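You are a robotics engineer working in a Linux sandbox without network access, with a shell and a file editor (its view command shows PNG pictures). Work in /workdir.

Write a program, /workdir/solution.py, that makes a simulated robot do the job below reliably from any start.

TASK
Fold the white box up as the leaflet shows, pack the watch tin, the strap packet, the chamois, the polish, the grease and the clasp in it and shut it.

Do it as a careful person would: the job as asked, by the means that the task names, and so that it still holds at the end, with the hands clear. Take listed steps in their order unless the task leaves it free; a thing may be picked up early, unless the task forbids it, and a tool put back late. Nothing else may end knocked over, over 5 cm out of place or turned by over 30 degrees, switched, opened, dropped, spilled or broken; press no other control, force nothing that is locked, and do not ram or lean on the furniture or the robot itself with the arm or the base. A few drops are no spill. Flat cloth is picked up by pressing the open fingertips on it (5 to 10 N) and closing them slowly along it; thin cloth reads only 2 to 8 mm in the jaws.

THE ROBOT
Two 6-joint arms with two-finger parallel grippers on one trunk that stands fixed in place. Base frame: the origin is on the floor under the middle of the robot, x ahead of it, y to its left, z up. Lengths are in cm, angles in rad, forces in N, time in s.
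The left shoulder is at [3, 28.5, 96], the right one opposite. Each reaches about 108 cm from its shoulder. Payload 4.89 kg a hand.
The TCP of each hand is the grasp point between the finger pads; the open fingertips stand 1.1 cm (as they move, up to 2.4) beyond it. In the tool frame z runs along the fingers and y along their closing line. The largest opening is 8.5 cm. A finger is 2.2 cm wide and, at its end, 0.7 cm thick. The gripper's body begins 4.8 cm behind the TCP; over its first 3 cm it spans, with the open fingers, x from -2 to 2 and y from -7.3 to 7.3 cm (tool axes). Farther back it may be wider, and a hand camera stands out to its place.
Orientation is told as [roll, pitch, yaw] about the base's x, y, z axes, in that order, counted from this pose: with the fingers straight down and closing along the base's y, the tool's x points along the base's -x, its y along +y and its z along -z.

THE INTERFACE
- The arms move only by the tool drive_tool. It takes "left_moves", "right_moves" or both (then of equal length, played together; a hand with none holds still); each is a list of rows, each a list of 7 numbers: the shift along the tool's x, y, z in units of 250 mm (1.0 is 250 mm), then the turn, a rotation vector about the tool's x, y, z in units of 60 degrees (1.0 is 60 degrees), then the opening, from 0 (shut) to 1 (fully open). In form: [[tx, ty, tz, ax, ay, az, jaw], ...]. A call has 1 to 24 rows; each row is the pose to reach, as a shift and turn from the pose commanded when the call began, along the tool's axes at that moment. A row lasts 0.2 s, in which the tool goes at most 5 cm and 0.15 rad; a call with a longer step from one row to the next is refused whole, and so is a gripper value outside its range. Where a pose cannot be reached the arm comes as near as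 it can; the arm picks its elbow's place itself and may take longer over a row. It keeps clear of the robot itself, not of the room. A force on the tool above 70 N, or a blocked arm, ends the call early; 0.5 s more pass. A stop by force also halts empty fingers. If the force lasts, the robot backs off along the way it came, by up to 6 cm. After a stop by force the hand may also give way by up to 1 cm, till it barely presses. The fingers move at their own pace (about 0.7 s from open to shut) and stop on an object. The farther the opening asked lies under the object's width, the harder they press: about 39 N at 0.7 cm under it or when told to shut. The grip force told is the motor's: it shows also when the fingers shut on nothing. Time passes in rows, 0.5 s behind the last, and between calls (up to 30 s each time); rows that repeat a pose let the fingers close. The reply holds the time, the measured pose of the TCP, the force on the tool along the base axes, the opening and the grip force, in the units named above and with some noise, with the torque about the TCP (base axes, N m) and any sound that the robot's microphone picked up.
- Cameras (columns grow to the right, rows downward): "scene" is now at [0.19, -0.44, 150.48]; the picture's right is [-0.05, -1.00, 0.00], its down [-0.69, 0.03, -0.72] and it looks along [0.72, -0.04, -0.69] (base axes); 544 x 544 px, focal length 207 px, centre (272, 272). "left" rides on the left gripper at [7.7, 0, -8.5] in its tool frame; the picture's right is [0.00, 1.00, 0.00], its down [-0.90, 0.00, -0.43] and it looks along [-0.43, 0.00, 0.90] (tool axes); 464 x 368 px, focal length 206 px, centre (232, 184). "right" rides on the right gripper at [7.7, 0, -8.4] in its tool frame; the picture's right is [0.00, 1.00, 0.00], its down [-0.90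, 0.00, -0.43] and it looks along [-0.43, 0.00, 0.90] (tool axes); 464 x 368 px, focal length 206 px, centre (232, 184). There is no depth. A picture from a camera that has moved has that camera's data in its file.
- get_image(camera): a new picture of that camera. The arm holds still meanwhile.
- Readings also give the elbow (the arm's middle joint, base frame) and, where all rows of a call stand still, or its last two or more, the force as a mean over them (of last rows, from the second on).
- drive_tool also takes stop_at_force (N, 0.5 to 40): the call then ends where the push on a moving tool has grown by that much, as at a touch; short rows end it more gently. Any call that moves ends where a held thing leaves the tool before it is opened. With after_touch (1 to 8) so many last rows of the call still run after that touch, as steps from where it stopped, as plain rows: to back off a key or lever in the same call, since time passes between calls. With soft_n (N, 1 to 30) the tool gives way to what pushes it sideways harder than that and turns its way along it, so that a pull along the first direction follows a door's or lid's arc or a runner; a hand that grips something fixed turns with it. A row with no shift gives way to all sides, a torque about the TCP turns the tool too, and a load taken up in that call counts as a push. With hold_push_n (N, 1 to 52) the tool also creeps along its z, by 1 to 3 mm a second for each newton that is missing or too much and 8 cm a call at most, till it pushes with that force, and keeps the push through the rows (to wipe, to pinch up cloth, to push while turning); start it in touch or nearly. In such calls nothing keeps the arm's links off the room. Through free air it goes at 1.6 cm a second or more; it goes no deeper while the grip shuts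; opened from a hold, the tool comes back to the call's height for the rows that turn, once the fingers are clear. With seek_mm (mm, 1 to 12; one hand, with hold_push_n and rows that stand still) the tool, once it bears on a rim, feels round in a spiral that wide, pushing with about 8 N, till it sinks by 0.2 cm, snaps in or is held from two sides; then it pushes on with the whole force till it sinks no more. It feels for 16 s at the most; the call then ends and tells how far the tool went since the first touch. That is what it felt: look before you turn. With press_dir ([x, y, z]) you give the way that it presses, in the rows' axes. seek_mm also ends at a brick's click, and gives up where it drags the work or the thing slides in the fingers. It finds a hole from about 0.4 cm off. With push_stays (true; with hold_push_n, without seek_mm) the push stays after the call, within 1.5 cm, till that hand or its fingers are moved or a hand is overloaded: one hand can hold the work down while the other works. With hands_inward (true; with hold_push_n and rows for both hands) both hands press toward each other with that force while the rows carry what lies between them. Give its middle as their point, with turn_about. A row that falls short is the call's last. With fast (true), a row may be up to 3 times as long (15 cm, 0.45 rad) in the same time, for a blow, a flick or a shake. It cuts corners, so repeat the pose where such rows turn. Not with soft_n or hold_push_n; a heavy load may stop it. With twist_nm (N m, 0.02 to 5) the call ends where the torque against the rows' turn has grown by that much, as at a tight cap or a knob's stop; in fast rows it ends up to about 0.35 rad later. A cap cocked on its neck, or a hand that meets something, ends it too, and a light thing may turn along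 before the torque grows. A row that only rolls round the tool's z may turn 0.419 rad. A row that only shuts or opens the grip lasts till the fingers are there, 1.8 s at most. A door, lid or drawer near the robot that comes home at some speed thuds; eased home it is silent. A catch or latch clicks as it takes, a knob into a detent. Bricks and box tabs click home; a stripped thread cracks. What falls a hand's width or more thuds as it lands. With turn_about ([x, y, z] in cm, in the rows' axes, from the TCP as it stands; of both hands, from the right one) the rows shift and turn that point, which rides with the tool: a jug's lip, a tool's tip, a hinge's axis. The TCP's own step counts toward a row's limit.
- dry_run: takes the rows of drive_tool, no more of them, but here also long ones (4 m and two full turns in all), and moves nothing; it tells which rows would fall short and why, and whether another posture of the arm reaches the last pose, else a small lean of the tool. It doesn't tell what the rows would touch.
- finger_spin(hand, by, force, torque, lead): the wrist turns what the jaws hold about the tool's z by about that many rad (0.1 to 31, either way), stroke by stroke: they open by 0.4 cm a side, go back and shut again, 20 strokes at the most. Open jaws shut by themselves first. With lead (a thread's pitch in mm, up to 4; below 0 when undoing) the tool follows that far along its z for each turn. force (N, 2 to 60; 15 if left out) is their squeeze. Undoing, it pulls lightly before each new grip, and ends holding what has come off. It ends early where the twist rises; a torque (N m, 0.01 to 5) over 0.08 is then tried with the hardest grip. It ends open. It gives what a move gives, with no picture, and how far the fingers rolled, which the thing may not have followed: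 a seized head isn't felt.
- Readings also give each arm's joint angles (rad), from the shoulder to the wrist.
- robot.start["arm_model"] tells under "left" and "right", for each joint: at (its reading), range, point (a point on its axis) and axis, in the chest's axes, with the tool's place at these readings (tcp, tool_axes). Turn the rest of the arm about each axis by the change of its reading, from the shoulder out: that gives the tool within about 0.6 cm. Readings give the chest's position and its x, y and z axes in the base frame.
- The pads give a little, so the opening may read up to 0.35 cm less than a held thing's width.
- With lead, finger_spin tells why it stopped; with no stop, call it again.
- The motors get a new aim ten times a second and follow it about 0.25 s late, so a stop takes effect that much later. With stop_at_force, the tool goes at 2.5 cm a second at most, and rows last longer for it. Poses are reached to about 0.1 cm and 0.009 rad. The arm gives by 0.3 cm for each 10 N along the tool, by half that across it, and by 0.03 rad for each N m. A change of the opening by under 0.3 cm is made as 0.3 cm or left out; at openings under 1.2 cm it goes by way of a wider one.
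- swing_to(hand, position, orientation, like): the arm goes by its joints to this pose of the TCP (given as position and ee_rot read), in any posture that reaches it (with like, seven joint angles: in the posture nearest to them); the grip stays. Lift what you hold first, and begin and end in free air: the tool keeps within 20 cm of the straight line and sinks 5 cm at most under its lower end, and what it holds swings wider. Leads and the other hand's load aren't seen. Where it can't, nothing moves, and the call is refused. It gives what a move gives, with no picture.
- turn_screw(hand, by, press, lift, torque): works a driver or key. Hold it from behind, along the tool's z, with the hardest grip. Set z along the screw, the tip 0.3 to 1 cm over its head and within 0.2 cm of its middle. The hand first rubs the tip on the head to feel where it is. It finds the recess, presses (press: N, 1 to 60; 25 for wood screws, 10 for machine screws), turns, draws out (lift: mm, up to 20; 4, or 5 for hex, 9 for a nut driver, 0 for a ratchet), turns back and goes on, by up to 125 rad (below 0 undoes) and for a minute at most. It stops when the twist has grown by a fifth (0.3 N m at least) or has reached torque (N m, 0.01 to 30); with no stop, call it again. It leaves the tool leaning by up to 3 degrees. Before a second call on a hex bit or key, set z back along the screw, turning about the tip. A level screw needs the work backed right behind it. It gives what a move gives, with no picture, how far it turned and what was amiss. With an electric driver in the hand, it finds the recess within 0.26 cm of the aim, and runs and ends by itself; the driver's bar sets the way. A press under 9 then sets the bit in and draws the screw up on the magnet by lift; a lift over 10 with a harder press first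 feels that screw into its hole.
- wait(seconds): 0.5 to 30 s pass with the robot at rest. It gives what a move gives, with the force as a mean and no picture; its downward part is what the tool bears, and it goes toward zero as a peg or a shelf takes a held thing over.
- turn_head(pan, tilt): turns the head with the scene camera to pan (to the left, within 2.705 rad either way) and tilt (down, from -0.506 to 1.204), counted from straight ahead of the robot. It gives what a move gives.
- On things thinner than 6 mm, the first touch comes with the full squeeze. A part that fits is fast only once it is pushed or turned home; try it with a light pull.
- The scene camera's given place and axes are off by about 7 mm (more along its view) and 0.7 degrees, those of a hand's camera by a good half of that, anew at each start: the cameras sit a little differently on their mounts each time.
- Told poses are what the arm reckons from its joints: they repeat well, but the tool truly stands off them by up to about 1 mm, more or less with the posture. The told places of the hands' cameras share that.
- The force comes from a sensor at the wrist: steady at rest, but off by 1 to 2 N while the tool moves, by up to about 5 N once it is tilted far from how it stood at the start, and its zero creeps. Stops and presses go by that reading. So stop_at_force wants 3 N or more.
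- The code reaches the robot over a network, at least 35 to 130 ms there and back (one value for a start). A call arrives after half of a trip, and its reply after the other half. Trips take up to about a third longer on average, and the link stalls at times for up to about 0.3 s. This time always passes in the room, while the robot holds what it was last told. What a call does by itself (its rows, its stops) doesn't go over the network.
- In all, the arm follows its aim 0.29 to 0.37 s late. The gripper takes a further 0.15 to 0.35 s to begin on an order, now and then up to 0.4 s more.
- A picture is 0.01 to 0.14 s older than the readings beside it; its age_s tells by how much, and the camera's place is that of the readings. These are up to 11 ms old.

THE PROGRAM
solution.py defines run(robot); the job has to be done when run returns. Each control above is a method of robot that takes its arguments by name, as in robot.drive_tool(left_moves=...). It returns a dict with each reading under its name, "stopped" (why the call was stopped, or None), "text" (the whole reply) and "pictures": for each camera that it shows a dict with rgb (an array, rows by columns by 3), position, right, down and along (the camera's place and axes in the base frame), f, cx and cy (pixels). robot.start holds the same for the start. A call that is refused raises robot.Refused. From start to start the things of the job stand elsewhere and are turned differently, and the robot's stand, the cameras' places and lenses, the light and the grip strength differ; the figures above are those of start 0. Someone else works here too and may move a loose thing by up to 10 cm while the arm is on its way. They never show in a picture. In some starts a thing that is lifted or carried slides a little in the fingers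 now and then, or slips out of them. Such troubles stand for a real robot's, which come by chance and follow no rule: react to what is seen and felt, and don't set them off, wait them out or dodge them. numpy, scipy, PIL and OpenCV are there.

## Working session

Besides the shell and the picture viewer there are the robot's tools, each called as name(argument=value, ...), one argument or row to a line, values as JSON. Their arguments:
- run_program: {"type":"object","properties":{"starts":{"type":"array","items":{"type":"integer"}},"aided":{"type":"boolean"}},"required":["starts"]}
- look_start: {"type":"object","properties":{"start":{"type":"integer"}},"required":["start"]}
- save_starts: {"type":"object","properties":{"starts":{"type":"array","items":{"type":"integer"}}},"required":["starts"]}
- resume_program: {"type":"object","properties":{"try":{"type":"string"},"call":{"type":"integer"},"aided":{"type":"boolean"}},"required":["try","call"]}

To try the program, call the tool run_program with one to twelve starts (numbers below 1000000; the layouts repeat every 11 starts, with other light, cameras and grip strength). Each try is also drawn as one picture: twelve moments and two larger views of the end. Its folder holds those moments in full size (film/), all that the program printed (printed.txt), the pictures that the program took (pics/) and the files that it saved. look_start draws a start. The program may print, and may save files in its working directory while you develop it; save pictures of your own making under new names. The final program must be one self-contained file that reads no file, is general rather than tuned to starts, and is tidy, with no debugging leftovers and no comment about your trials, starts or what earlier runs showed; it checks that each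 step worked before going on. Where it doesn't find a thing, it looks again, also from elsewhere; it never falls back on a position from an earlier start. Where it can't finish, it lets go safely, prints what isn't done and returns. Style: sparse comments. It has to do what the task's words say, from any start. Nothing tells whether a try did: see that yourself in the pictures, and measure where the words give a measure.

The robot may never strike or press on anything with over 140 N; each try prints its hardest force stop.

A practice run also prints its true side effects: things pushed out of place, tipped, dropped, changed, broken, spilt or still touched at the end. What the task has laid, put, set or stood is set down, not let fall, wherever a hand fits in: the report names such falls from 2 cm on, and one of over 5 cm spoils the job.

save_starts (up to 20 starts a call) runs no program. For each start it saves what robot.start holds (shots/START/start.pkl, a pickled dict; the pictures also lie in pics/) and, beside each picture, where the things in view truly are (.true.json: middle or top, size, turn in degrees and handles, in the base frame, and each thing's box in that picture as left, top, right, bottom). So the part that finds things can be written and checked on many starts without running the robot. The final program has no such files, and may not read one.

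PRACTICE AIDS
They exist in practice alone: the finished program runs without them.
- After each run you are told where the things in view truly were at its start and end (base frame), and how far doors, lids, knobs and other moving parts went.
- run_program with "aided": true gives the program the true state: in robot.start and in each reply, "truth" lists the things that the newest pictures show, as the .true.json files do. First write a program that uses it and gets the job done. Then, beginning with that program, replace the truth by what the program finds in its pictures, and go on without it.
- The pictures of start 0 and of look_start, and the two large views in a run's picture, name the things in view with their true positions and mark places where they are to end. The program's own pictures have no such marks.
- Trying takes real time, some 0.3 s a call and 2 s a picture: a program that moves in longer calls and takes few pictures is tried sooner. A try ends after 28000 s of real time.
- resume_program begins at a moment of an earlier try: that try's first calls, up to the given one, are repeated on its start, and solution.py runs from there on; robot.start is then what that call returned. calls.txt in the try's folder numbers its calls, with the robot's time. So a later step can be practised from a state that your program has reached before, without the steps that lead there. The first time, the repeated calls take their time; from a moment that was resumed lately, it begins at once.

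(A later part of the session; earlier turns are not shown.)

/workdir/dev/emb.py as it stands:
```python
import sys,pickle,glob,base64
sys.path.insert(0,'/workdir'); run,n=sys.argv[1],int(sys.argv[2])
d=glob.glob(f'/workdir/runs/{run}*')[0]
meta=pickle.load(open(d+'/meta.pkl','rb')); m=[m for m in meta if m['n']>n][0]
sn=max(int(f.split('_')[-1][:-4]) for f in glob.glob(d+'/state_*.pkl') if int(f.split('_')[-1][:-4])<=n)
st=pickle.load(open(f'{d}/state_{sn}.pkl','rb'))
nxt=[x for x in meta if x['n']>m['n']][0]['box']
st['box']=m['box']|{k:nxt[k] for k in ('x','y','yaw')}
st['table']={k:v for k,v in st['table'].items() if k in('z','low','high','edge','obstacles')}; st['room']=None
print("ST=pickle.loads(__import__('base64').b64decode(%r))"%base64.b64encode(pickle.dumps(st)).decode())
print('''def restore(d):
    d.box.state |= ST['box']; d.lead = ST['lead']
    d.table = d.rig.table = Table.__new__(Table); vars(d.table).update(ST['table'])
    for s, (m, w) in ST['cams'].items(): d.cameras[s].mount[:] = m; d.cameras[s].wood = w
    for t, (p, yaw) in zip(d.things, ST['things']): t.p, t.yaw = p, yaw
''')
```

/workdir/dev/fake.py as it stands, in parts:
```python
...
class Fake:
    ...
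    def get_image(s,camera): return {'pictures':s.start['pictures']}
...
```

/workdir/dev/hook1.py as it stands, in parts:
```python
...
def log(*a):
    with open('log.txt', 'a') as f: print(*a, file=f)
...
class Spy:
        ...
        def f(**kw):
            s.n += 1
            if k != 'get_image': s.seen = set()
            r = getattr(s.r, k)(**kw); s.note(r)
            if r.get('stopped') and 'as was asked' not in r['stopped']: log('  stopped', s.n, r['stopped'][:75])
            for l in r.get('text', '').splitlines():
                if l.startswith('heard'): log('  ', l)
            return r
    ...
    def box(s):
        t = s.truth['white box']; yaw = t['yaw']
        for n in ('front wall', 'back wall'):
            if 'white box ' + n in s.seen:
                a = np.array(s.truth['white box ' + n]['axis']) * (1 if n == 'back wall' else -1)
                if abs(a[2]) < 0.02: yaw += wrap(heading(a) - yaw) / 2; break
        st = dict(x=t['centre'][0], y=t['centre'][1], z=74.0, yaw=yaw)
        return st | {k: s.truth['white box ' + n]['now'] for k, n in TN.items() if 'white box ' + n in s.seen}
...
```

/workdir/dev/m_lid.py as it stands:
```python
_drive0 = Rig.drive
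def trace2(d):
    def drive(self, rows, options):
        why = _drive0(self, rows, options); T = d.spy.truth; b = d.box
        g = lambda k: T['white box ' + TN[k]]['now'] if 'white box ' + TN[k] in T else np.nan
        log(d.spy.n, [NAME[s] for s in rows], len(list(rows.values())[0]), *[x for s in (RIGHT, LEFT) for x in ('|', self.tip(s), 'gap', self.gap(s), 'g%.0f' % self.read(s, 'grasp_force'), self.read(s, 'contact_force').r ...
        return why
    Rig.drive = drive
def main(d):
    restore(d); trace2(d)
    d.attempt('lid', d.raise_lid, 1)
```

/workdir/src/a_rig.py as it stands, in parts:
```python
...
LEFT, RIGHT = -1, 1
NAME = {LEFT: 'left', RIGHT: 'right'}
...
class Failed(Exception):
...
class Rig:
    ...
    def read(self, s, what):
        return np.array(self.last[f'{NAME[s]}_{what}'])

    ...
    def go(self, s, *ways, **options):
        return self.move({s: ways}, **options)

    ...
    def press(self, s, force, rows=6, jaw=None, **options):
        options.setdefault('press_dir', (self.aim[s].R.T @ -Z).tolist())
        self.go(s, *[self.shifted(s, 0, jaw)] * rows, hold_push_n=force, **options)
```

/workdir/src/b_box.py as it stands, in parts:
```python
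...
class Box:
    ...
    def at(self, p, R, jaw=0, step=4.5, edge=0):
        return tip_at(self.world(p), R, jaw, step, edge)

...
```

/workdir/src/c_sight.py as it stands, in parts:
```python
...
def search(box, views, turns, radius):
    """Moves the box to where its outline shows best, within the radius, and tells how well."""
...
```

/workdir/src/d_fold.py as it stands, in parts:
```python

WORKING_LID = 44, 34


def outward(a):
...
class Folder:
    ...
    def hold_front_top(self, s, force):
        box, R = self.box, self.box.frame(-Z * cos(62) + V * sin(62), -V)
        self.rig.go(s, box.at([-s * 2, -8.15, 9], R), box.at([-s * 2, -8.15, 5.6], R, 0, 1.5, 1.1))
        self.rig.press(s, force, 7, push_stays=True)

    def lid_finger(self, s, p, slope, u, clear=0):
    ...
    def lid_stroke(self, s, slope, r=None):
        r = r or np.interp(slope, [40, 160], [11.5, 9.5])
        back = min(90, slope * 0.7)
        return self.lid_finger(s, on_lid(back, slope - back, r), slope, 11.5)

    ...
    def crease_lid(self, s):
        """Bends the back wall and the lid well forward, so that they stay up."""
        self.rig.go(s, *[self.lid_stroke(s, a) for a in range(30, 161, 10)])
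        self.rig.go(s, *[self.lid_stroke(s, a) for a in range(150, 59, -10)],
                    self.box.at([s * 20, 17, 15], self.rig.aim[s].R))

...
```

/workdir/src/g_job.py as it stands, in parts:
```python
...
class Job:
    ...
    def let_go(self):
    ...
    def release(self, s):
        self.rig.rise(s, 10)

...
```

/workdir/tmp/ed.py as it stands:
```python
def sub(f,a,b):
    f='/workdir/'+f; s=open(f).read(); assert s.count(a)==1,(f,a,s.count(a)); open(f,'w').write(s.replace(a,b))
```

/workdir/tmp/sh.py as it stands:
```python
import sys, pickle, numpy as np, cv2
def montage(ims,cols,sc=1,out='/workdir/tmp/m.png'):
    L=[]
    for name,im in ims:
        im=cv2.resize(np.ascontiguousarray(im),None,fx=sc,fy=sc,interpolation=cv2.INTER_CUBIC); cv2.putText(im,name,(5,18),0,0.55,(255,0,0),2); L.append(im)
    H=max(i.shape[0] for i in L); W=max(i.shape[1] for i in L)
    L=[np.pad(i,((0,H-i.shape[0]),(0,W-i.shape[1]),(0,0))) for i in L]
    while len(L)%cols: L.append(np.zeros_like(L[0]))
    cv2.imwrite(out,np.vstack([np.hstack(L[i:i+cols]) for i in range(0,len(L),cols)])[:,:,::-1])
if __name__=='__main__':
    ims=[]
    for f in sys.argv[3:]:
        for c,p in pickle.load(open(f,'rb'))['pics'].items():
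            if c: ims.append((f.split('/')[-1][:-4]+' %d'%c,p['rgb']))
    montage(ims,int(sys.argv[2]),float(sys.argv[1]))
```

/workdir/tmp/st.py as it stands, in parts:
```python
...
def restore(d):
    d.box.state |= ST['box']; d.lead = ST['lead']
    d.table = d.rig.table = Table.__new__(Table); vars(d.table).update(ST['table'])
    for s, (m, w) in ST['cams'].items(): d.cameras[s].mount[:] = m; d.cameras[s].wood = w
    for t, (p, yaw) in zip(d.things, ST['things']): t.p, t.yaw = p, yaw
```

```bash
cd /workdir; cat runs/062_start304/log.txt | cut -c1-260; cat runs/062_start304/calls.txt | tail -24
```

```text
== lid call 0 t 383.0 cpu 1
1 ['left'] 2 | [63.97 -9.94 97.17] gap 8.51 g0 [-1.  0. -0.] [-0.01 -0.1  -0.06] | [60.31 37.96 98.89] gap 8.51 g0 [ 0. -1. -1.] [0.1  0.06 0.  ] box [62.4, 0.0, 74.1] -91.0 back 0 lid nan
2 ['right'] 3 | [71.62 -9.82 97.27] gap 8.51 g0 [-1. -0.  1.] [-0.06 -0.13 -0.07] | [60.31 37.98 98.9 ] gap 8.51 g0 [ 1. -1. -0.] [0.16 0.12 0.  ] box [62.4, 0.0, 74.1] -91.0 back 0 lid -0
 look 3 over_tray q 0.75 62.1 0.0 -90.5 err [-0.03 -0.27  0.  ] 0.2 top=87/92 ERf=84/90
4 ['right'] 15 | [53.81 -1.79 75.86] gap 2.96 g0 [-0.  0.  0.] [-0.05 -0.04  0.01] | [60.31 37.96 98.9 ] gap 8.51 g0 [ 1. -0. -1.] [0.06 0.11 0.  ] box [62.4, 0.0, 74.1] -91.0 back 0 lid -0
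5 ['right'] 1 | [53.79 -1.8  75.86] gap 0.96 g5 [ 0.  0. -0.] [-0.03  0.04 -0.01] | [60.31 37.96 98.89] gap 8.51 g0 [ 1. -1. -1.] [0.12 0.1  0.01] box [62.2, 0.0, 74.2] -91.0 back 0 lid -0
6 ['right'] 1 | [53.78 -1.8  75.85] gap 0.96 g37 [-0.  0.  0.] [ 0.   -0.02 -0.01] | [60.31 37.97 98.89] gap 8.51 g0 [ 1. -0. -1.] [0.08 0.11 0.01] box [62.1, 0.0, 74.2] -91.0 back 0 lid -0
7 ['left'] 13 | [53.78 -1.8  75.85] gap 0.96 g36 [-0. -0.  0.] [ 0.06 -0.02 -0.01] | [81.37 18.91 85.97] gap 0.0 g30 [ 1.  1. -2.] [-0.22  0.13 -0.06] box [62.1, 0.0, 74.2] -91.0 back 0 lid -0
8 ['right'] 3 | [53.38 -1.83 76.35] gap 0.96 g37 [ 0.  0. -1.] [ 0.01  0.14 -0.03] | [81.38 19.03 85.99] gap 0.0 g30 [ 1.  1. -2.] [-0.26  0.13 -0.05] box [61.9, 0.0, 76.9] -91.0 back 0 lid -0
9 ['left'] 5 | [53.37 -1.83 76.33] gap 0.96 g37 [ 0.  0. -1.] [ 0.    0.13 -0.03] | [83.22 12.33 78.17] gap 0.0 g30 [ 1.  0. -2.] [-0.28  0.19 -0.1 ] box [61.9, 0.0, 76.9] -91.0 back 0 lid -1
10 ['right', 'left'] 21 | [61.66 -1.88 76.28] gap 0.96 g36 [-2. -1.  1.] [ 0.19 -0.21 -0.12] | [79.9  11.33 87.05] gap 0.0 g30 [ 3.  2. -3.] [-0.21  0.18 -0.12] box [70.0, -0.1, 74.8] -91.0 back 0 lid -1
11 ['right'] 1 | [61.67 -1.89 75.88] gap 0.96 g37 [-2. -1.  2.] [ 0.22 -0.23 -0.08] | [79.89 11.31 87.02] gap 0.0 g30 [ 2.  2. -3.] [-0.21  0.16 -0.1 ] box [70.1, -0.1, 74.5] -91.0 back 0 lid -1
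12 ['left'] 9 | [61.66 -1.87 75.86] gap 0.96 g36 [-1.  0.  2.] [-0.13 -0.09 -0.02] | [94.27 11.41 77.24] gap 0.0 g30 [ 1.  1. -2.] [-0.29  0.15 -0.07] box [70.0, -0.1, 74.2] -91.0 back 0 lid -0
13 ['right'] 1 | [61.66 -1.88 75.94] gap 3.04 g0 [-0.  0.  1.] [ 0.   -0.03  0.01] | [94.28 11.42 77.24] gap 0.0 g29 [ 1.  0. -2.] [-0.27  0.12 -0.05] box [70.0, -0.1, 74.1] -91.0 back 0 lid -0
14 ['right'] 2 | [61.69 -1.89 82.93] gap 3.04 g0 [-0.  0.  0.] [-0.01 -0.04  0.  ] | [94.28 11.42 77.24] gap 0.0 g30 [ 1.  1. -3.] [-0.35  0.13 -0.05] box [70.0, -0.1, 74.1] -91.0 back 0 lid -0
15 ['right'] 16 | [62.31  2.   80.58] gap 0.0 g27 [ 1.  0. -0.] [ 0.13  0.1  -0.08] | [94.29 11.41 77.25] gap 0.0 g30 [ 1.  0. -2.] [-0.28  0.1  -0.02] box [70.0, -0.1, 74.1] -91.0 back 0 lid -0
16 ['right'] 7 | [62.35  1.99 79.99] gap 0.0 g27 [ 2. -1. 28.] [ 0.11 -0.35 -0.1 ] | [94.24 11.41 77.29] gap 0.0 g30 [ 0.  0. -3.] [-0.29  0.08 -0.01] box [70.0, -0.1, 74.1] -91.0 back 0 lid -0
17 ['left'] 14 | [62.34  1.99 79.99] gap 0.0 g27 [ 1. -1. 29.] [ 0.1  -0.42 -0.1 ] | [70.02 11.56 82.68] gap 0.0 g30 [ 2.  0. -1.] [-0.26  0.2  -0.11] box [70.0, -0.1, 74.2] -91.0 back 0 lid -0
18 ['left'] 13 | [62.34  1.99 79.99] gap 0.0 g27 [ 1. -1. 29.] [ 0.12 -0.47 -0.08] | [87.23 19.83 88.94] gap 0.0 g30 [ 1.  0. -2.] [-0.24  0.19 -0.1 ] box [70.0, -0.1, 74.2] -91.0 back 0 lid -0
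19 ['right'] 3 | [62.59  2.07 88.64] gap 0.0 g27 [ 1.  0. -1.] [ 0.17 -0.03 -0.04] | [87.26 19.83 88.89] gap 0.0 g30 [ 1. -0. -2.] [-0.18  0.14 -0.06] box [70.0, -0.1, 74.1] -91.0 back 0 lid -0
20 ['left', 'right'] 13 | [ 73.86 -22.4   99.64] gap 8.51 g0 [-1.  0.  1.] [-0.07 -0.13 -0.13] | [74.48 22.26 99.5 ] gap 8.51 g0 [ 1.  1. -2.] [-0.31  0.15 -0.11] box [70.0, -0.1, 74.1] -91.0 back 0 lid 30
 look 22 beside_box q 0.81 69.7 -0.1 -90.7 lid=30 back=40 err [ 0.01 -0.32  0.  ] 0.3 
end 22 430.1 cpu 3
189 383.0 s drive_tool
190 383.0 s get_image
191 384.2 s drive_tool
192 385.5 s drive_tool
193 385.5 s get_image
194 389.4 s drive_tool
195 390.7 s drive_tool
196 392.7 s drive_tool
197 396.9 s drive_tool
198 398.5 s drive_tool
199 400.3 s drive_tool
200 405.2 s drive_tool
201 406.1 s drive_tool
202 408.8 s drive_tool
203 410.3 s drive_tool
204 411.4 s drive_tool
205 415.4 s drive_tool
206 417.5 s drive_tool
207 421.2 s drive_tool
208 425.4 s drive_tool
209 426.7 s drive_tool
210 430.1 s drive_tool
211 430.1 s get_image
212 430.2 s get_image
```

```bash
cd /workdir; cat > solution.py <<'E'
def run(robot):
    with open('log.txt','w') as f:
        print(robot.start['text'], file=f)
        for t in robot.start.get('truth') or []: print(t['name'], t['centre'], t.get('yaw'), t.get('now'), file=f)
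        for c in ('scene','left','right'):
            r = robot.get_image(camera=c)
        for t in r.get('truth') or []: print(t['name'], t['centre'], t.get('yaw'), t.get('now'), file=f)
E
```

```text
(no output)
```

resume_program(
  try="061_start304",
  call=200,
  aided=true,
)

```text
start 304: the program crashed; ended at 404 s after 0 calls; force stops 0; side effects: post box front is still touched; post box inner is still touched; post box left dust is still touched; picture: runs/063_start304/film.png
truly, at the start (base frame, cm): white box middle [80.0, -16.5, 74.1], turned 20.0 degrees; watch tin middle [69.3, -40.9, 75.1], turned 115.0 degrees; white box inside top [79.9, -16.4, 74.3], turned 20.0 degrees; strap packet middle [89.1, -53.3, 74.9], turned 77.0 degrees; chamois middle [86.5, 20.1, 74.8], turned 157.0 degrees; polish middle [94.5, -39.4, 74.9], turned 37.0 degrees; grease middle [94.9, 4.8, 74.9], turned -38.0 degrees; clasp middle [84.6, 27.1, 74.8], turned -130.0 degrees; white box left front ear middle [72.0, -31.4, 74.1], turned to -0.0 degrees (shut 90.0, open 0.0); white box left side middle [68.2, -20.8, 74.1], turned to 0.0 degrees (shut 90.0, open 0.0); white box inner wall middle [85.6, -32.1, 74.1], turned to -0.0 degrees (shut 90.0, open 0.0); white box wall top middle [84.7, -29.6, 74.1], turned to -0.0 degrees (shut 90.0, open 0.0); white box left back ear middle [64.5, -10.4, 74.1], turned to 0.0 degrees (shut 90.0, open 0.0)
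truly, at the end (base frame, cm): white box middle [70.0, -0.1, 74.7], turned -91.0 degrees; white box inside top [70.1, -0.1, 74.9], turned -91.0 degrees; chamois middle [74.2, 26.5, 74.8], turned 159.0 degrees; grease middle [89.5, 34.0, 74.9], turned -21.0 degrees; clasp middle [84.6, 27.1, 74.8], turned -130.0 degrees; white box wall top middle [61.6, -0.1, 79.4], turned to 91.7 degrees (shut 90.0, open 0.0); white box left lid wing middle [78.5, 11.2, 88.3], turned to 3.0 degrees (shut 90.0, open 0.0); white box inner wall middle [62.0, -0.1, 77.0], turned to 89.0 degrees (shut 90.0, open 0.0); white box front wall middle [61.3, -0.1, 77.0], turned to 90.4 degrees (shut 90.0, open 0.0); white box right side middle [69.8, -10.3, 77.0], turned to 89.5 degrees (shut 90.0, open 0.0); white box left back ear middle [78.3, 7.1, 77.3], turned to 90.1 degrees (shut 90.0, open 0.0); white box lid middle [78.5, -0.4, 87.8], turned to 8.9 degrees (shut 90.0, open 0.0); white box left side middle [70.0, 9.9, 77.3], turned to 91.6 degrees (shut 90.0, open 0.0); white box lid flap middle [77.8, -0.5, 97.9], turned to 0.0 degrees (shut 90.0, open 0.0); white box back wall middle [78.8, -0.2, 77.3], turned to 84.1 degrees (shut 90.0, open 0.0); white box right back ear middle [78.2, -7.7, 77.2], turned to 89.2 degrees (shut 90.0, open 0.0)
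truly, parts that move: white box left front ear turns from 90 (shut) to 0 (open) degrees: -0 at the start, -0 to -0 on the way, -0 at the end; white box left side turns from 90 (shut) to 0 (open) degrees: 0 at the start, 0 to 91.6 on the way, 91.6 at the end; white box inner wall turns from 90 (shut) to 0 (open) degrees: -0 at the start, -0 to 89 on the way, 89 at the end; white box wall top turns from 90 (shut) to 0 (open) degrees: -0 at the start, -0 to 92.1 on the way, 91.7 at the end; white box left back ear turns from 90 (shut) to 0 (open) degrees: 0 at the start, 0 to 90.2 on the way, 90.1 at the end; white box right side turns from 90 (shut) to 0 (open) degrees: 89.5 at the start, 89.5 to 89.5 on the way, 89.5 at the end; white box right back ear turns from 90 (shut) to 0 (open) degrees: 89.2 at the start, 89.1 to 89.2 on the way, 89.2 at the end; white box front wall turns from 90 (shut) to 0 (open) degrees: 89.4 at the start, 89.4 to 90.4 on the way, 90.4 at the end
Traceback (most recent call last):
  File "solution.py", line 4, in run
    for t in robot.start.get('truth') or []: print(t['name'], t['centre'], t.get('yaw'), t.get('now'), file=f)
                                                              ~^^^^^^^^^^
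KeyError: 'centre'
```

```bash
cd /workdir; cat > solution.py <<'E'
def run(robot):
    with open('log.txt','w') as f:
        print(robot.start['text'], file=f)
        for c in ('scene','left','right'):
            r = robot.get_image(camera=c)
E
```

```text
(no output)
```

resume_program(
  try="061_start304",
  call=206,
  aided=true,
)

```text
start 304: the program ran to its end; ended at 416 s after 3 calls; force stops 0; side effects: post box roll is still touched; picture: runs/064_start304/film.png
truly, at the start (base frame, cm): white box middle [80.0, -16.5, 74.1], turned 20.0 degrees; watch tin middle [69.3, -40.9, 75.1], turned 115.0 degrees; white box inside top [79.9, -16.4, 74.3], turned 20.0 degrees; strap packet middle [89.1, -53.3, 74.9], turned 77.0 degrees; chamois middle [86.5, 20.1, 74.8], turned 157.0 degrees; polish middle [94.5, -39.4, 74.9], turned 37.0 degrees; grease middle [94.9, 4.8, 74.9], turned -38.0 degrees; clasp middle [84.6, 27.1, 74.8], turned -130.0 degrees; white box left front ear middle [72.0, -31.4, 74.1], turned to -0.0 degrees (shut 90.0, open 0.0); white box left side middle [68.2, -20.8, 74.1], turned to 0.0 degrees (shut 90.0, open 0.0); white box inner wall middle [85.6, -32.1, 74.1], turned to -0.0 degrees (shut 90.0, open 0.0); white box wall top middle [84.7, -29.6, 74.1], turned to -0.0 degrees (shut 90.0, open 0.0); white box left back ear middle [64.5, -10.4, 74.1], turned to 0.0 degrees (shut 90.0, open 0.0)
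truly, at the end (base frame, cm): white box middle [69.9, -0.2, 74.1], turned -91.0 degrees; white box inside top [70.1, -0.2, 74.3], turned -91.0 degrees; chamois middle [74.2, 26.5, 74.8], turned 159.0 degrees; grease middle [89.5, 34.0, 74.9], turned -21.0 degrees; clasp middle [84.6, 27.1, 74.8], turned -130.0 degrees; white box wall top middle [61.7, -0.1, 78.9], turned to 94.0 degrees (shut 90.0, open 0.0); white box left lid wing middle [90.2, 11.2, 80.9], turned to 1.4 degrees (shut 90.0, open 0.0); white box front wall middle [61.3, -0.1, 76.6], turned to 90.5 degrees (shut 90.0, open 0.0); white box inner wall middle [62.0, -0.1, 76.5], turned to 85.1 degrees (shut 90.0, open 0.0); white box left side middle [70.0, 9.9, 76.6], turned to 91.6 degrees (shut 90.0, open 0.0); white box lid middle [89.8, -0.4, 80.7], turned to -0.5 degrees (shut 90.0, open 0.0); white box lid flap middle [98.5, -0.5, 85.7], turned to 0.0 degrees (shut 90.0, open 0.0); white box right side middle [69.8, -10.3, 76.6], turned to 89.7 degrees (shut 90.0, open 0.0); white box left back ear middle [78.3, 7.1, 76.5], turned to 90.1 degrees (shut 90.0, open 0.0); white box back wall middle [80.7, -0.3, 75.4], turned to 30.6 degrees (shut 90.0, open 0.0); white box right back ear middle [78.2, -7.7, 76.6], turned to 89.2 degrees (shut 90.0, open 0.0)
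truly, parts that move: white box left front ear turns from 90 (shut) to 0 (open) degrees: -0 at the start, -0 to -0 on the way, -0 at the end; white box left side turns from 90 (shut) to 0 (open) degrees: 0 at the start, 0 to 91.6 on the way, 91.6 at the end; white box inner wall turns from 90 (shut) to 0 (open) degrees: -0 at the start, -0 to 89.3 on the way, 85.1 at the end; white box wall top turns from 90 (shut) to 0 (open) degrees: -0 at the start, -0 to 94 on the way, 94 at the end; white box left back ear turns from 90 (shut) to 0 (open) degrees: 0 at the start, 0 to 90.1 on the way, 90.1 at the end; white box left lid wing turns from 90 (shut) to 0 (open) degrees: 3 at the start, 1.4 to 3 on the way, 1.4 at the end; white box front wall turns from 90 (shut) to 0 (open) degrees: 90.4 at the start, 89.4 to 90.5 on the way, 90.5 at the end; white box right side turns from 90 (shut) to 0 (open) degrees: 89.5 at the start, 89.5 to 89.7 on the way, 89.7 at the end
```

resume_program(
  try="061_start304",
  call=207,
  aided=true,
)

```text
start 304: the program ran to its end; ended at 420 s after 3 calls; force stops 0; side effects: post box left side is still touched; picture: runs/065_start304/film.png
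truly, at the start (base frame, cm): white box middle [80.0, -16.5, 74.1], turned 20.0 degrees; watch tin middle [69.3, -40.9, 75.1], turned 115.0 degrees; white box inside top [79.9, -16.4, 74.3], turned 20.0 degrees; strap packet middle [89.1, -53.3, 74.9], turned 77.0 degrees; chamois middle [86.5, 20.1, 74.8], turned 157.0 degrees; polish middle [94.5, -39.4, 74.9], turned 37.0 degrees; grease middle [94.9, 4.8, 74.9], turned -38.0 degrees; clasp middle [84.6, 27.1, 74.8], turned -130.0 degrees; white box left front ear middle [72.0, -31.4, 74.1], turned to -0.0 degrees (shut 90.0, open 0.0); white box left side middle [68.2, -20.8, 74.1], turned to 0.0 degrees (shut 90.0, open 0.0); white box inner wall middle [85.6, -32.1, 74.1], turned to -0.0 degrees (shut 90.0, open 0.0); white box wall top middle [84.7, -29.6, 74.1], turned to -0.0 degrees (shut 90.0, open 0.0); white box left back ear middle [64.5, -10.4, 74.1], turned to 0.0 degrees (shut 90.0, open 0.0)
truly, at the end (base frame, cm): white box middle [58.7, -3.7, 74.1], turned -89.0 degrees; strap packet middle [89.1, -53.3, 74.9], turned 77.0 degrees; chamois middle [74.2, 26.5, 74.8], turned 159.0 degrees; grease middle [89.5, 34.0, 74.9], turned -21.0 degrees; clasp middle [84.6, 27.1, 74.8], turned -130.0 degrees; white box left side middle [58.5, 6.3, 76.6], turned to 91.6 degrees (shut 90.0, open 0.0); white box left back ear middle [66.9, 3.8, 76.5], turned to 90.1 degrees (shut 90.0, open 0.0); white box left front ear middle [50.3, 3.3, 76.4], turned to 89.6 degrees (shut 90.0, open 0.0); white box left lid wing middle [79.0, 8.2, 80.2], turned to 1.5 degrees (shut 90.0, open 0.0); white box back wall middle [69.5, -3.5, 75.3], turned to 26.9 degrees (shut 90.0, open 0.0); white box inner wall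 middle [50.8, -3.9, 76.5], turned to 84.2 degrees (shut 90.0, open 0.0); white box wall top middle [50.4, -3.9, 78.9], turned to 94.9 degrees (shut 90.0, open 0.0); white box front wall middle [50.0, -3.9, 76.5], turned to 89.4 degrees (shut 90.0, open 0.0); white box right back ear middle [67.2, -11.0, 76.6], turned to 89.1 degrees (shut 90.0, open 0.0); white box right side middle [58.9, -13.9, 76.6], turned to 89.8 degrees (shut 90.0, open 0.0); white box lid middle [79.0, -3.4, 80.0], turned to -1.2 degrees (shut 90.0, open 0.0)
truly, parts that move: white box left front ear turns from 90 (shut) to 0 (open) degrees: -0 at the start, -0 to 89.6 on the way, 89.6 at the end; white box left side turns from 90 (shut) to 0 (open) degrees: 0 at the start, 0 to 91.6 on the way, 91.6 at the end; white box inner wall turns from 90 (shut) to 0 (open) degrees: -0 at the start, -0 to 85.1 on the way, 84.2 at the end; white box wall top turns from 90 (shut) to 0 (open) degrees: -0 at the start, -0 to 94.9 on the way, 94.9 at the end; white box left back ear turns from 90 (shut) to 0 (open) degrees: 0 at the start, 0 to 90.1 on the way, 90.1 at the end; white box left lid wing turns from 90 (shut) to 0 (open) degrees: 1.4 at the start, 1.4 to 1.5 on the way, 1.5 at the end; white box front wall turns from 90 (shut) to 0 (open) degrees: 90.5 at the start, 89.4 to 90.5 on the way, 89.4 at the end; white box lid turns from 90 (shut) to 0 (open) degrees: -0.5 at the start, -1.2 to -0.5 on the way, -1.2 at the end
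```

```bash
cd /workdir; cat runs/064_start304/log.txt; echo; cat runs/065_start304/log.txt; ls runs/064_start304/pics runs/065_start304/pics; python3 - <<'E'
import sys,glob; sys.path.insert(0,'tmp')
from sh import montage
from PIL import Image; import numpy as np
F=sorted(glob.glob('runs/064_start304/pics/*.png'))[-3:]+sorted(glob.glob('runs/065_start304/pics/*.png'))[-3:]
montage([(f[5:8]+f[-14:],np.array(Image.open(f).convert('RGB'))) for f in F],3)
E
```

```text
t: 416.3
left_position: [94.22, 12.86, 79.31]
left_ee_rot: [0.005, -0.701, -1.581]
left_contact_force: [1.2, 0.2, -2.7]
left_mean force: [1.25, 0.21, -2.58]
left_torque: [-0.27, 0.16, -0.09]
left_finger_gap: 0.0
left_grasp_force: 29.6
left_joint angles: [0.002, 1.272, 0.0, 0.574, 1.847, 0.869, -1.58]
left_elbow: [46.59, 41.2, 108.5]
right_position: [60.34, 2.0, 81.04]
right_ee_rot: [0.016, -1.117, -0.032]
right_contact_force: [1.5, -4.4, 29.2]
right_mean force: [1.25, -3.18, 20.7]
right_still pressing with: 30
right_torque: [0.01, -0.36, -0.18]
right_finger_gap: 0.0
right_grasp_force: 27.1
right_joint angles: [0.689, 0.965, 0.0, 1.838, 3.803, 2.19, 0.365]
right_elbow: [32.51, -19.21, 120.22]
right joints allow a turn about the tool's z of: [2.618, -3.316]
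chest position: [-0.07, -0.02, 95.98]
chest axes: [[1.0, 0.0, 0.0006], [0.0, 1.0, 0.0001], [-0.0006, -0.0001, 1.0]]
head pan, tilt: [-0.072, 0.934]

t: 419.8
left_position: [69.97, 13.04, 84.54]
left_ee_rot: [0.003, -0.701, -1.581]
left_contact_force: [1.0, 0.2, -2.0]
left_torque: [-0.2, 0.16, -0.07]
left_finger_gap: 0.0
left_grasp_force: 30.3
left_joint angles: [0.0, 0.644, 0.0, 1.684, 2.325, 0.869, -1.581]
left_elbow: [31.52, 41.3, 129.99]
right_position: [60.29, 2.05, 78.32]
right_ee_rot: [0.007, -1.086, -0.017]
right_contact_force: [0.7, 0.4, 1.8]
right_still pressing with: 30
right_torque: [0.19, 0.16, -0.09]
right_finger_gap: 0.0
right_grasp_force: 27.1
right_joint angles: [0.686, 1.007, 0.0, 1.827, 3.803, 2.171, 0.374]
right_elbow: [33.4, -18.7, 118.7]
left joints allow a turn about the tool's z of: [1.396, -4.538]
chest position: [-0.02, -0.01, 95.98]
chest axes: [[1.0, 0.0, 0.0], [0.0, 1.0, 0.0], [0.0, 0.0, 1.0]]
head pan, tilt: [-0.072, 0.934]
runs/064_start304/pics:
249_scene.json
249_scene.png
250_left.json
250_left.png
251_right.json
251_right.png

runs/065_start304/pics:
251_scene.json
251_scene.png
252_left.json
252_left.png
253_right.json
253_right.png
```

View /workdir/tmp/m.png

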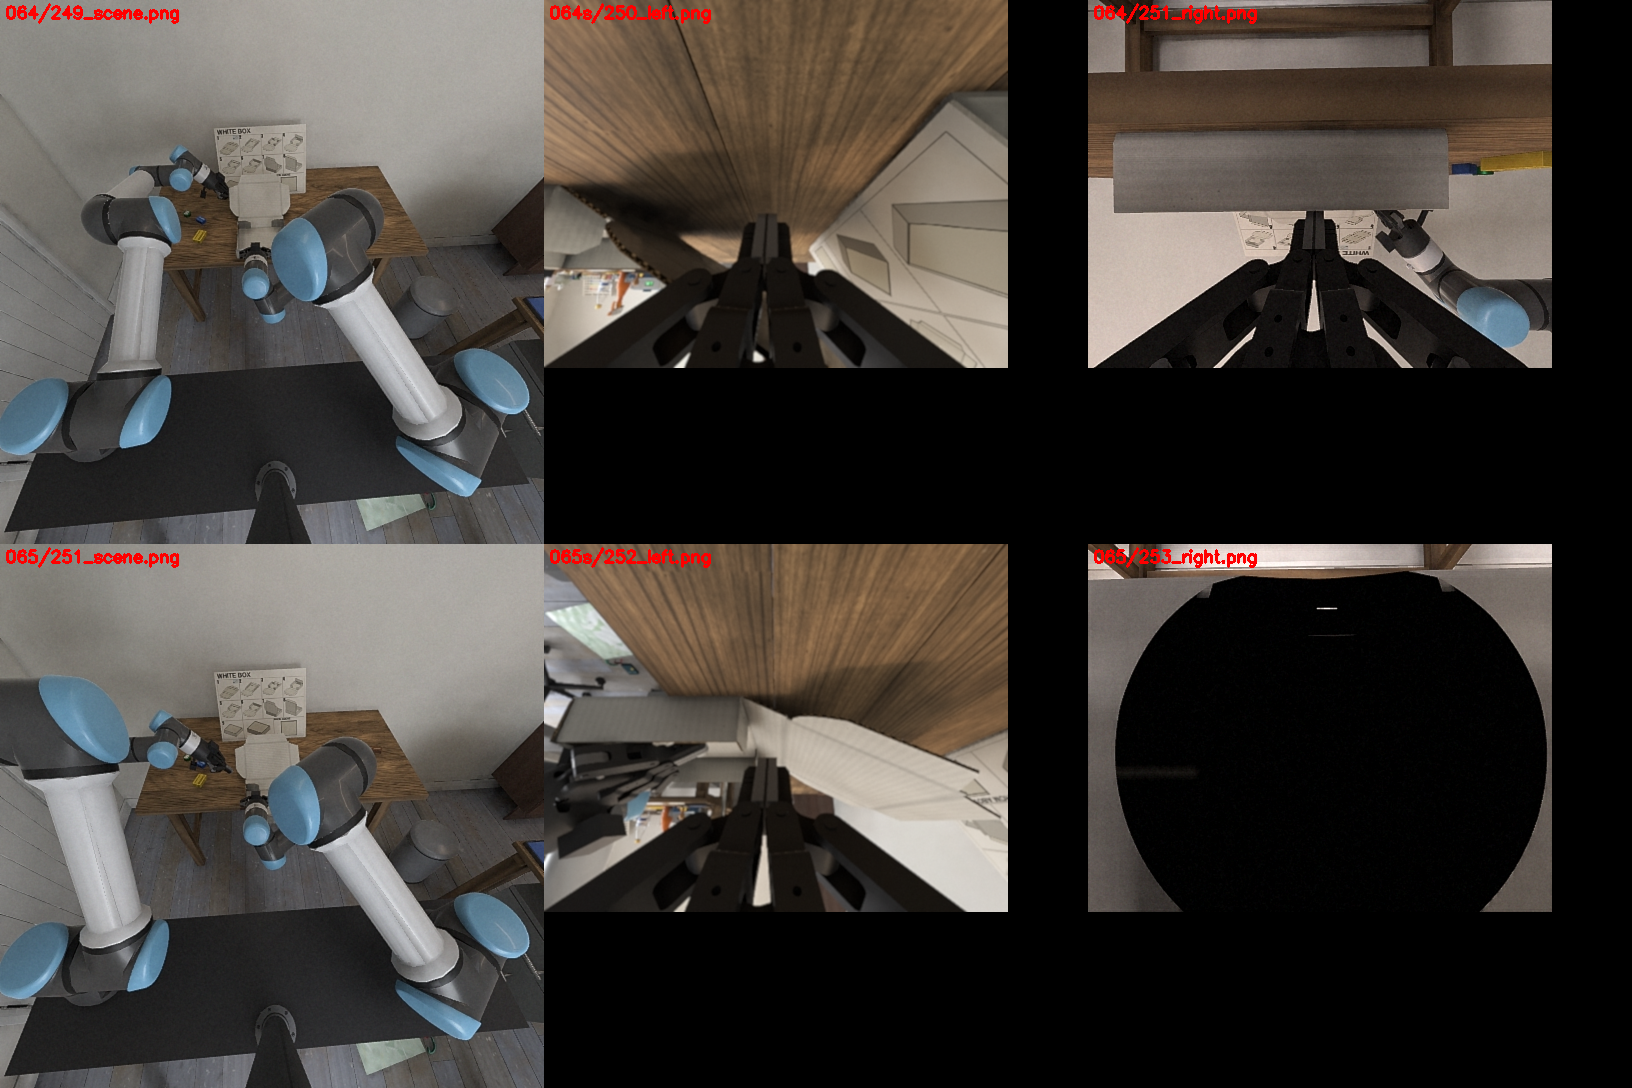

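```bash
cd /workdir; python3 - <<'E'
import glob,re,numpy as np
for run in sorted(glob.glob('runs/055*')+glob.glob('runs/061*')+glob.glob('runs/059*')):
    L=open(run+'/log.txt').read().splitlines(); out=[]; tag=''
    for l in L:
        if l.startswith('=='): tag=l[3:12]
        m=re.search(r'look \d+ (\w+) q .* err \[\s*(\S+)\s+(\S+)',l)
        if m and tag in('raise the','bend the ','shut the '): out.append(f'{tag[:5]}:{m[1][:4]} {float(m[3]):+.2f}')
    print(run[5:],*out)
E
grep -n "hold_front_top" src/*
```

```text
055_start114 raise:over +0.14 raise:besi +0.11 bend :besi +0.12 bend :besi +0.01 shut :besi +0.05 shut :besi +0.11
055_start202 raise:over -0.05 raise:besi -0.06 bend :besi -0.08 bend :besi -0.05 shut :besi -0.13 shut :besi -0.13
055_start203
055_start204 raise:over +0.00 raise:besi -0.09 bend :besi -0.10 bend :besi -0.14 shut :besi -0.09 shut :besi -0.12
055_start205 raise:over -0.16 raise:besi -0.14 bend :besi -0.15 bend :besi -0.14 shut :besi -0.12 shut :besi -0.11
055_start206 raise:over -0.10 raise:besi -0.10 bend :besi -0.08 bend :besi -0.09 shut :besi -0.13 shut :besi -0.09
055_start207 raise:over -0.12 raise:besi -0.11 bend :besi -0.14 bend :besi -0.12 shut :besi -0.13 shut :besi -0.09
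055_start208
055_start209 raise:over +0.06 raise:besi +0.04 bend :besi +0.04 bend :besi +0.04 shut :besi +0.07 shut :besi +0.05
055_start210 raise:over +0.00 raise:besi -0.07 bend :besi -0.05 bend :besi -0.07 shut :besi -0.08 shut :besi -0.09
059_start203
059_start208
059_start210
059_start211
059_start212
059_start213
061_start300 raise:over +0.00 raise:besi -0.11 bend :besi -0.09 bend :besi -0.11 shut :besi -0.08 shut :besi -0.10
061_start301 raise:over -0.12 raise:besi -0.15 bend :besi -0.17 bend :besi -0.14 shut :besi -0.07 shut :besi -0.13
061_start302 raise:over -0.03 raise:besi -0.04 bend :besi -0.02 bend :besi -0.01 shut :besi -0.06 shut :besi -0.08
061_start303 raise:over +0.09 raise:besi +0.09 bend :besi +0.11 bend :besi +0.12 shut :besi +0.11 shut :besi +0.10
061_start304 raise:over -0.25 raise:besi +11.26 raise:over +0.51 raise:besi -0.33 bend :besi -0.33 bend :besi -0.33 shut :besi -0.34 shut :besi -0.30
061_start305 raise:over +0.02 raise:besi +0.05 bend :besi +0.07 bend :besi +0.08 shut :besi +0.01 shut :besi +0.06
061_start306 raise:over -0.07 raise:besi -0.09 bend :besi -0.11 bend :besi -0.13 shut :besi -0.18 shut :besi -0.10
061_start307 raise:over -0.04 raise:besi -0.04 bend :besi -0.02 bend :besi +0.00 shut :besi -0.01 shut :besi +0.04
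061_start308 raise:over -0.13 raise:besi -0.13 bend :besi -0.12 bend :besi -0.08 shut :besi -0.17 shut :besi -0.10
061_start309 raise:over +0.02 raise:besi -0.01 bend :besi -0.01 bend :besi -0.01 shut :besi +0.04 shut :besi -0.01
061_start310 raise:over -0.04 raise:besi -0.02 bend :besi -0.02 bend :besi -0.02 shut :besi -0.03 shut :besi -0.06
src/d_fold.py:164:    def hold_front_top(self, s, force):
src/d_fold.py:308:        self.hold_front_top(s, 25)
src/g_job.py:332:        self.fold.hold_front_top(RIGHT, 30)
src/g_job.py:341:        self.fold.hold_front_top(RIGHT, 30)
```

```bash
cd /workdir; cat tmp/ed.py; python3 - <<'E'
import sys; sys.path.insert(0,'tmp')
from ed import sub
sub('src/d_fold.py','''        self.rig.go(s, box.at([-s * 2, -8.15, 9], R), box.at([-s * 2, -8.15, 5.6], R, 0, 1.5, 1.1))
        self.rig.press(s, force, 7, push_stays=True)
''','''        self.rig.go(s, box.at([-s * 2, HOLD_V, 9], R), box.at([-s * 2, HOLD_V, 5.6], R, 0, 1.5, 1.1))
        self.rig.press(s, force, 7, push_stays=True)

    def expect_hold(self, s):
        if self.rig.read(s, 'contact_force')[2] < 10:
            raise Failed(f'the {NAME[s]} hand does not hold the box down')
''')
sub('src/d_fold.py','''        self.rig.go(s, *[self.lid_stroke(s, a) for a in range(30, 161, 10)])
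''','''        for slope in range(30, 160, 20):
            self.expect_hold(-s)
            self.rig.go(s, self.lid_stroke(s, slope), self.lid_stroke(s, slope + 10))
''')
sub('src/d_fold.py','WORKING_LID = 44, 34\n','WORKING_LID = 44, 34\nHOLD_V = -8.38\n')
sub('src/g_job.py','''        self.fold.hold_front_top(RIGHT, 30)
        self.fold.crease_lid(LEFT)
''','''        self.box.state['back'] = max(28, self.box.state['back'])
        self.fold.hold_front_top(RIGHT, 30)
        self.fold.crease_lid(LEFT)
''')
E
python3 dev/emb.py 061_start304 190 > tmp/st.py
cat > dev/m_lid2.py <<'E'
def main(d):
    global HOLD_V
    restore(d); trace2(d); d.box.state['x']=70.0; d.box.state['y']=-0.08; d.box.state['back']=28
    d.rig.aim[LEFT] = d.rig.aim[LEFT]._replace(jaw=0)
    for HOLD_V in (-8.38, -8.7, -8.85, -8.1, -7.9):
        log('HOLD', HOLD_V)
        try:
            d.fold.hold_front_top(RIGHT, 30); d.fold.crease_lid(LEFT); d.release(RIGHT)
        except Failed as e:
            log('FAILED', e); d.let_go()
        t = d.spy.truth['white box']; d.box.state['x'], d.box.state['y'] = t['centre'][:2]
        d.rig.go(LEFT, d.box.at([-19, 22, 6], d.rig.aim[LEFT].R), d.fold.lid_stroke(LEFT, 22)._replace(p=d.fold.lid_stroke(LEFT, 22).p + V * 5), d.fold.lid_stroke(LEFT, 22))
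E
sed '/^def main/,$d' dev/m_lid.py > tmp/tr2.py
./mk.sh dev/d1.py tmp/st.py tmp/tr2.py dev/m_lid2.py; python3 -c "import solution"
```

```text
def sub(f,a,b):
    f='/workdir/'+f; s=open(f).read(); assert s.count(a)==1,(f,a,s.count(a)); open(f,'w').write(s.replace(a,b))
```

resume_program(
  try="061_start304",
  call=204,
  aided=true,
)

```text
start 304: the program ran to its end; ended at 519 s after 60 calls; force stops 0; side effects: none; picture: runs/066_start304/film.png
truly, at the start (base frame, cm): white box middle [80.0, -16.5, 74.1], turned 20.0 degrees; watch tin middle [69.3, -40.9, 75.1], turned 115.0 degrees; white box inside top [79.9, -16.4, 74.3], turned 20.0 degrees; strap packet middle [89.1, -53.3, 74.9], turned 77.0 degrees; chamois middle [86.5, 20.1, 74.8], turned 157.0 degrees; polish middle [94.5, -39.4, 74.9], turned 37.0 degrees; grease middle [94.9, 4.8, 74.9], turned -38.0 degrees; clasp middle [84.6, 27.1, 74.8], turned -130.0 degrees; white box left front ear middle [72.0, -31.4, 74.1], turned to -0.0 degrees (shut 90.0, open 0.0); white box left side middle [68.2, -20.8, 74.1], turned to 0.0 degrees (shut 90.0, open 0.0); white box inner wall middle [85.6, -32.1, 74.1], turned to -0.0 degrees (shut 90.0, open 0.0); white box wall top middle [84.7, -29.6, 74.1], turned to -0.0 degrees (shut 90.0, open 0.0); white box left back ear middle [64.5, -10.4, 74.1], turned to 0.0 degrees (shut 90.0, open 0.0)
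truly, at the end (base frame, cm): white box middle [70.9, -0.2, 74.2], turned -91.0 degrees; watch tin middle [69.3, -45.0, 75.1], turned 111.0 degrees; white box inside top [71.1, -0.2, 74.3], turned -91.0 degrees; strap packet middle [89.1, -53.3, 74.9], turned 77.0 degrees; chamois middle [74.2, 26.5, 74.8], turned 159.0 degrees; polish middle [94.5, -39.4, 74.9], turned 37.0 degrees; grease middle [89.5, 34.0, 74.9], turned -21.0 degrees; clasp middle [84.6, 27.1, 74.8], turned -130.0 degrees; white box left lid wing middle [86.6, 11.0, 84.9], turned to 1.4 degrees (shut 90.0, open 0.0); white box wall top middle [62.5, -0.1, 78.9], turned to 95.0 degrees (shut 90.0, open 0.0); white box front wall middle [62.2, -0.1, 76.6], turned to 89.4 degrees (shut 90.0, open 0.0); white box lid middle [86.3, -0.5, 84.5], turned to 34.7 degrees (shut 90.0, open 0.0); white box left back ear middle [79.3, 7.0, 76.5], turned to 90.0 degrees (shut 90.0, open 0.0); white box left side middle [71.1, 9.9, 76.6], turned to 91.5 degrees (shut 90.0, open 0.0); white box back wall middle [81.5, -0.4, 75.5], turned to 34.8 degrees (shut 90.0, open 0.0); white box right side middle [70.7, -10.4, 76.6], turned to 89.8 degrees (shut 90.0, open 0.0)
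truly, parts that move: white box left front ear turns from 90 (shut) to 0 (open) degrees: -0 at the start, -0 to -0 on the way, -0 at the end; white box left side turns from 90 (shut) to 0 (open) degrees: 0 at the start, 0 to 91.6 on the way, 91.5 at the end; white box inner wall turns from 90 (shut) to 0 (open) degrees: -0 at the start, -0 to 89.3 on the way, 84.1 at the end; white box wall top turns from 90 (shut) to 0 (open) degrees: -0 at the start, -0 to 95 on the way, 95 at the end; white box left back ear turns from 90 (shut) to 0 (open) degrees: 0 at the start, 0 to 90.1 on the way, 90 at the end; white box left lid wing turns from 90 (shut) to 0 (open) degrees: 3 at the start, 1.4 to 3.2 on the way, 1.4 at the end; white box front wall turns from 90 (shut) to 0 (open) degrees: 90.4 at the start, 89.4 to 90.5 on the way, 89.4 at the end; white box right side turns from 90 (shut) to 0 (open) degrees: 89.5 at the start, 89.5 to 89.8 on the way, 89.8 at the end
```

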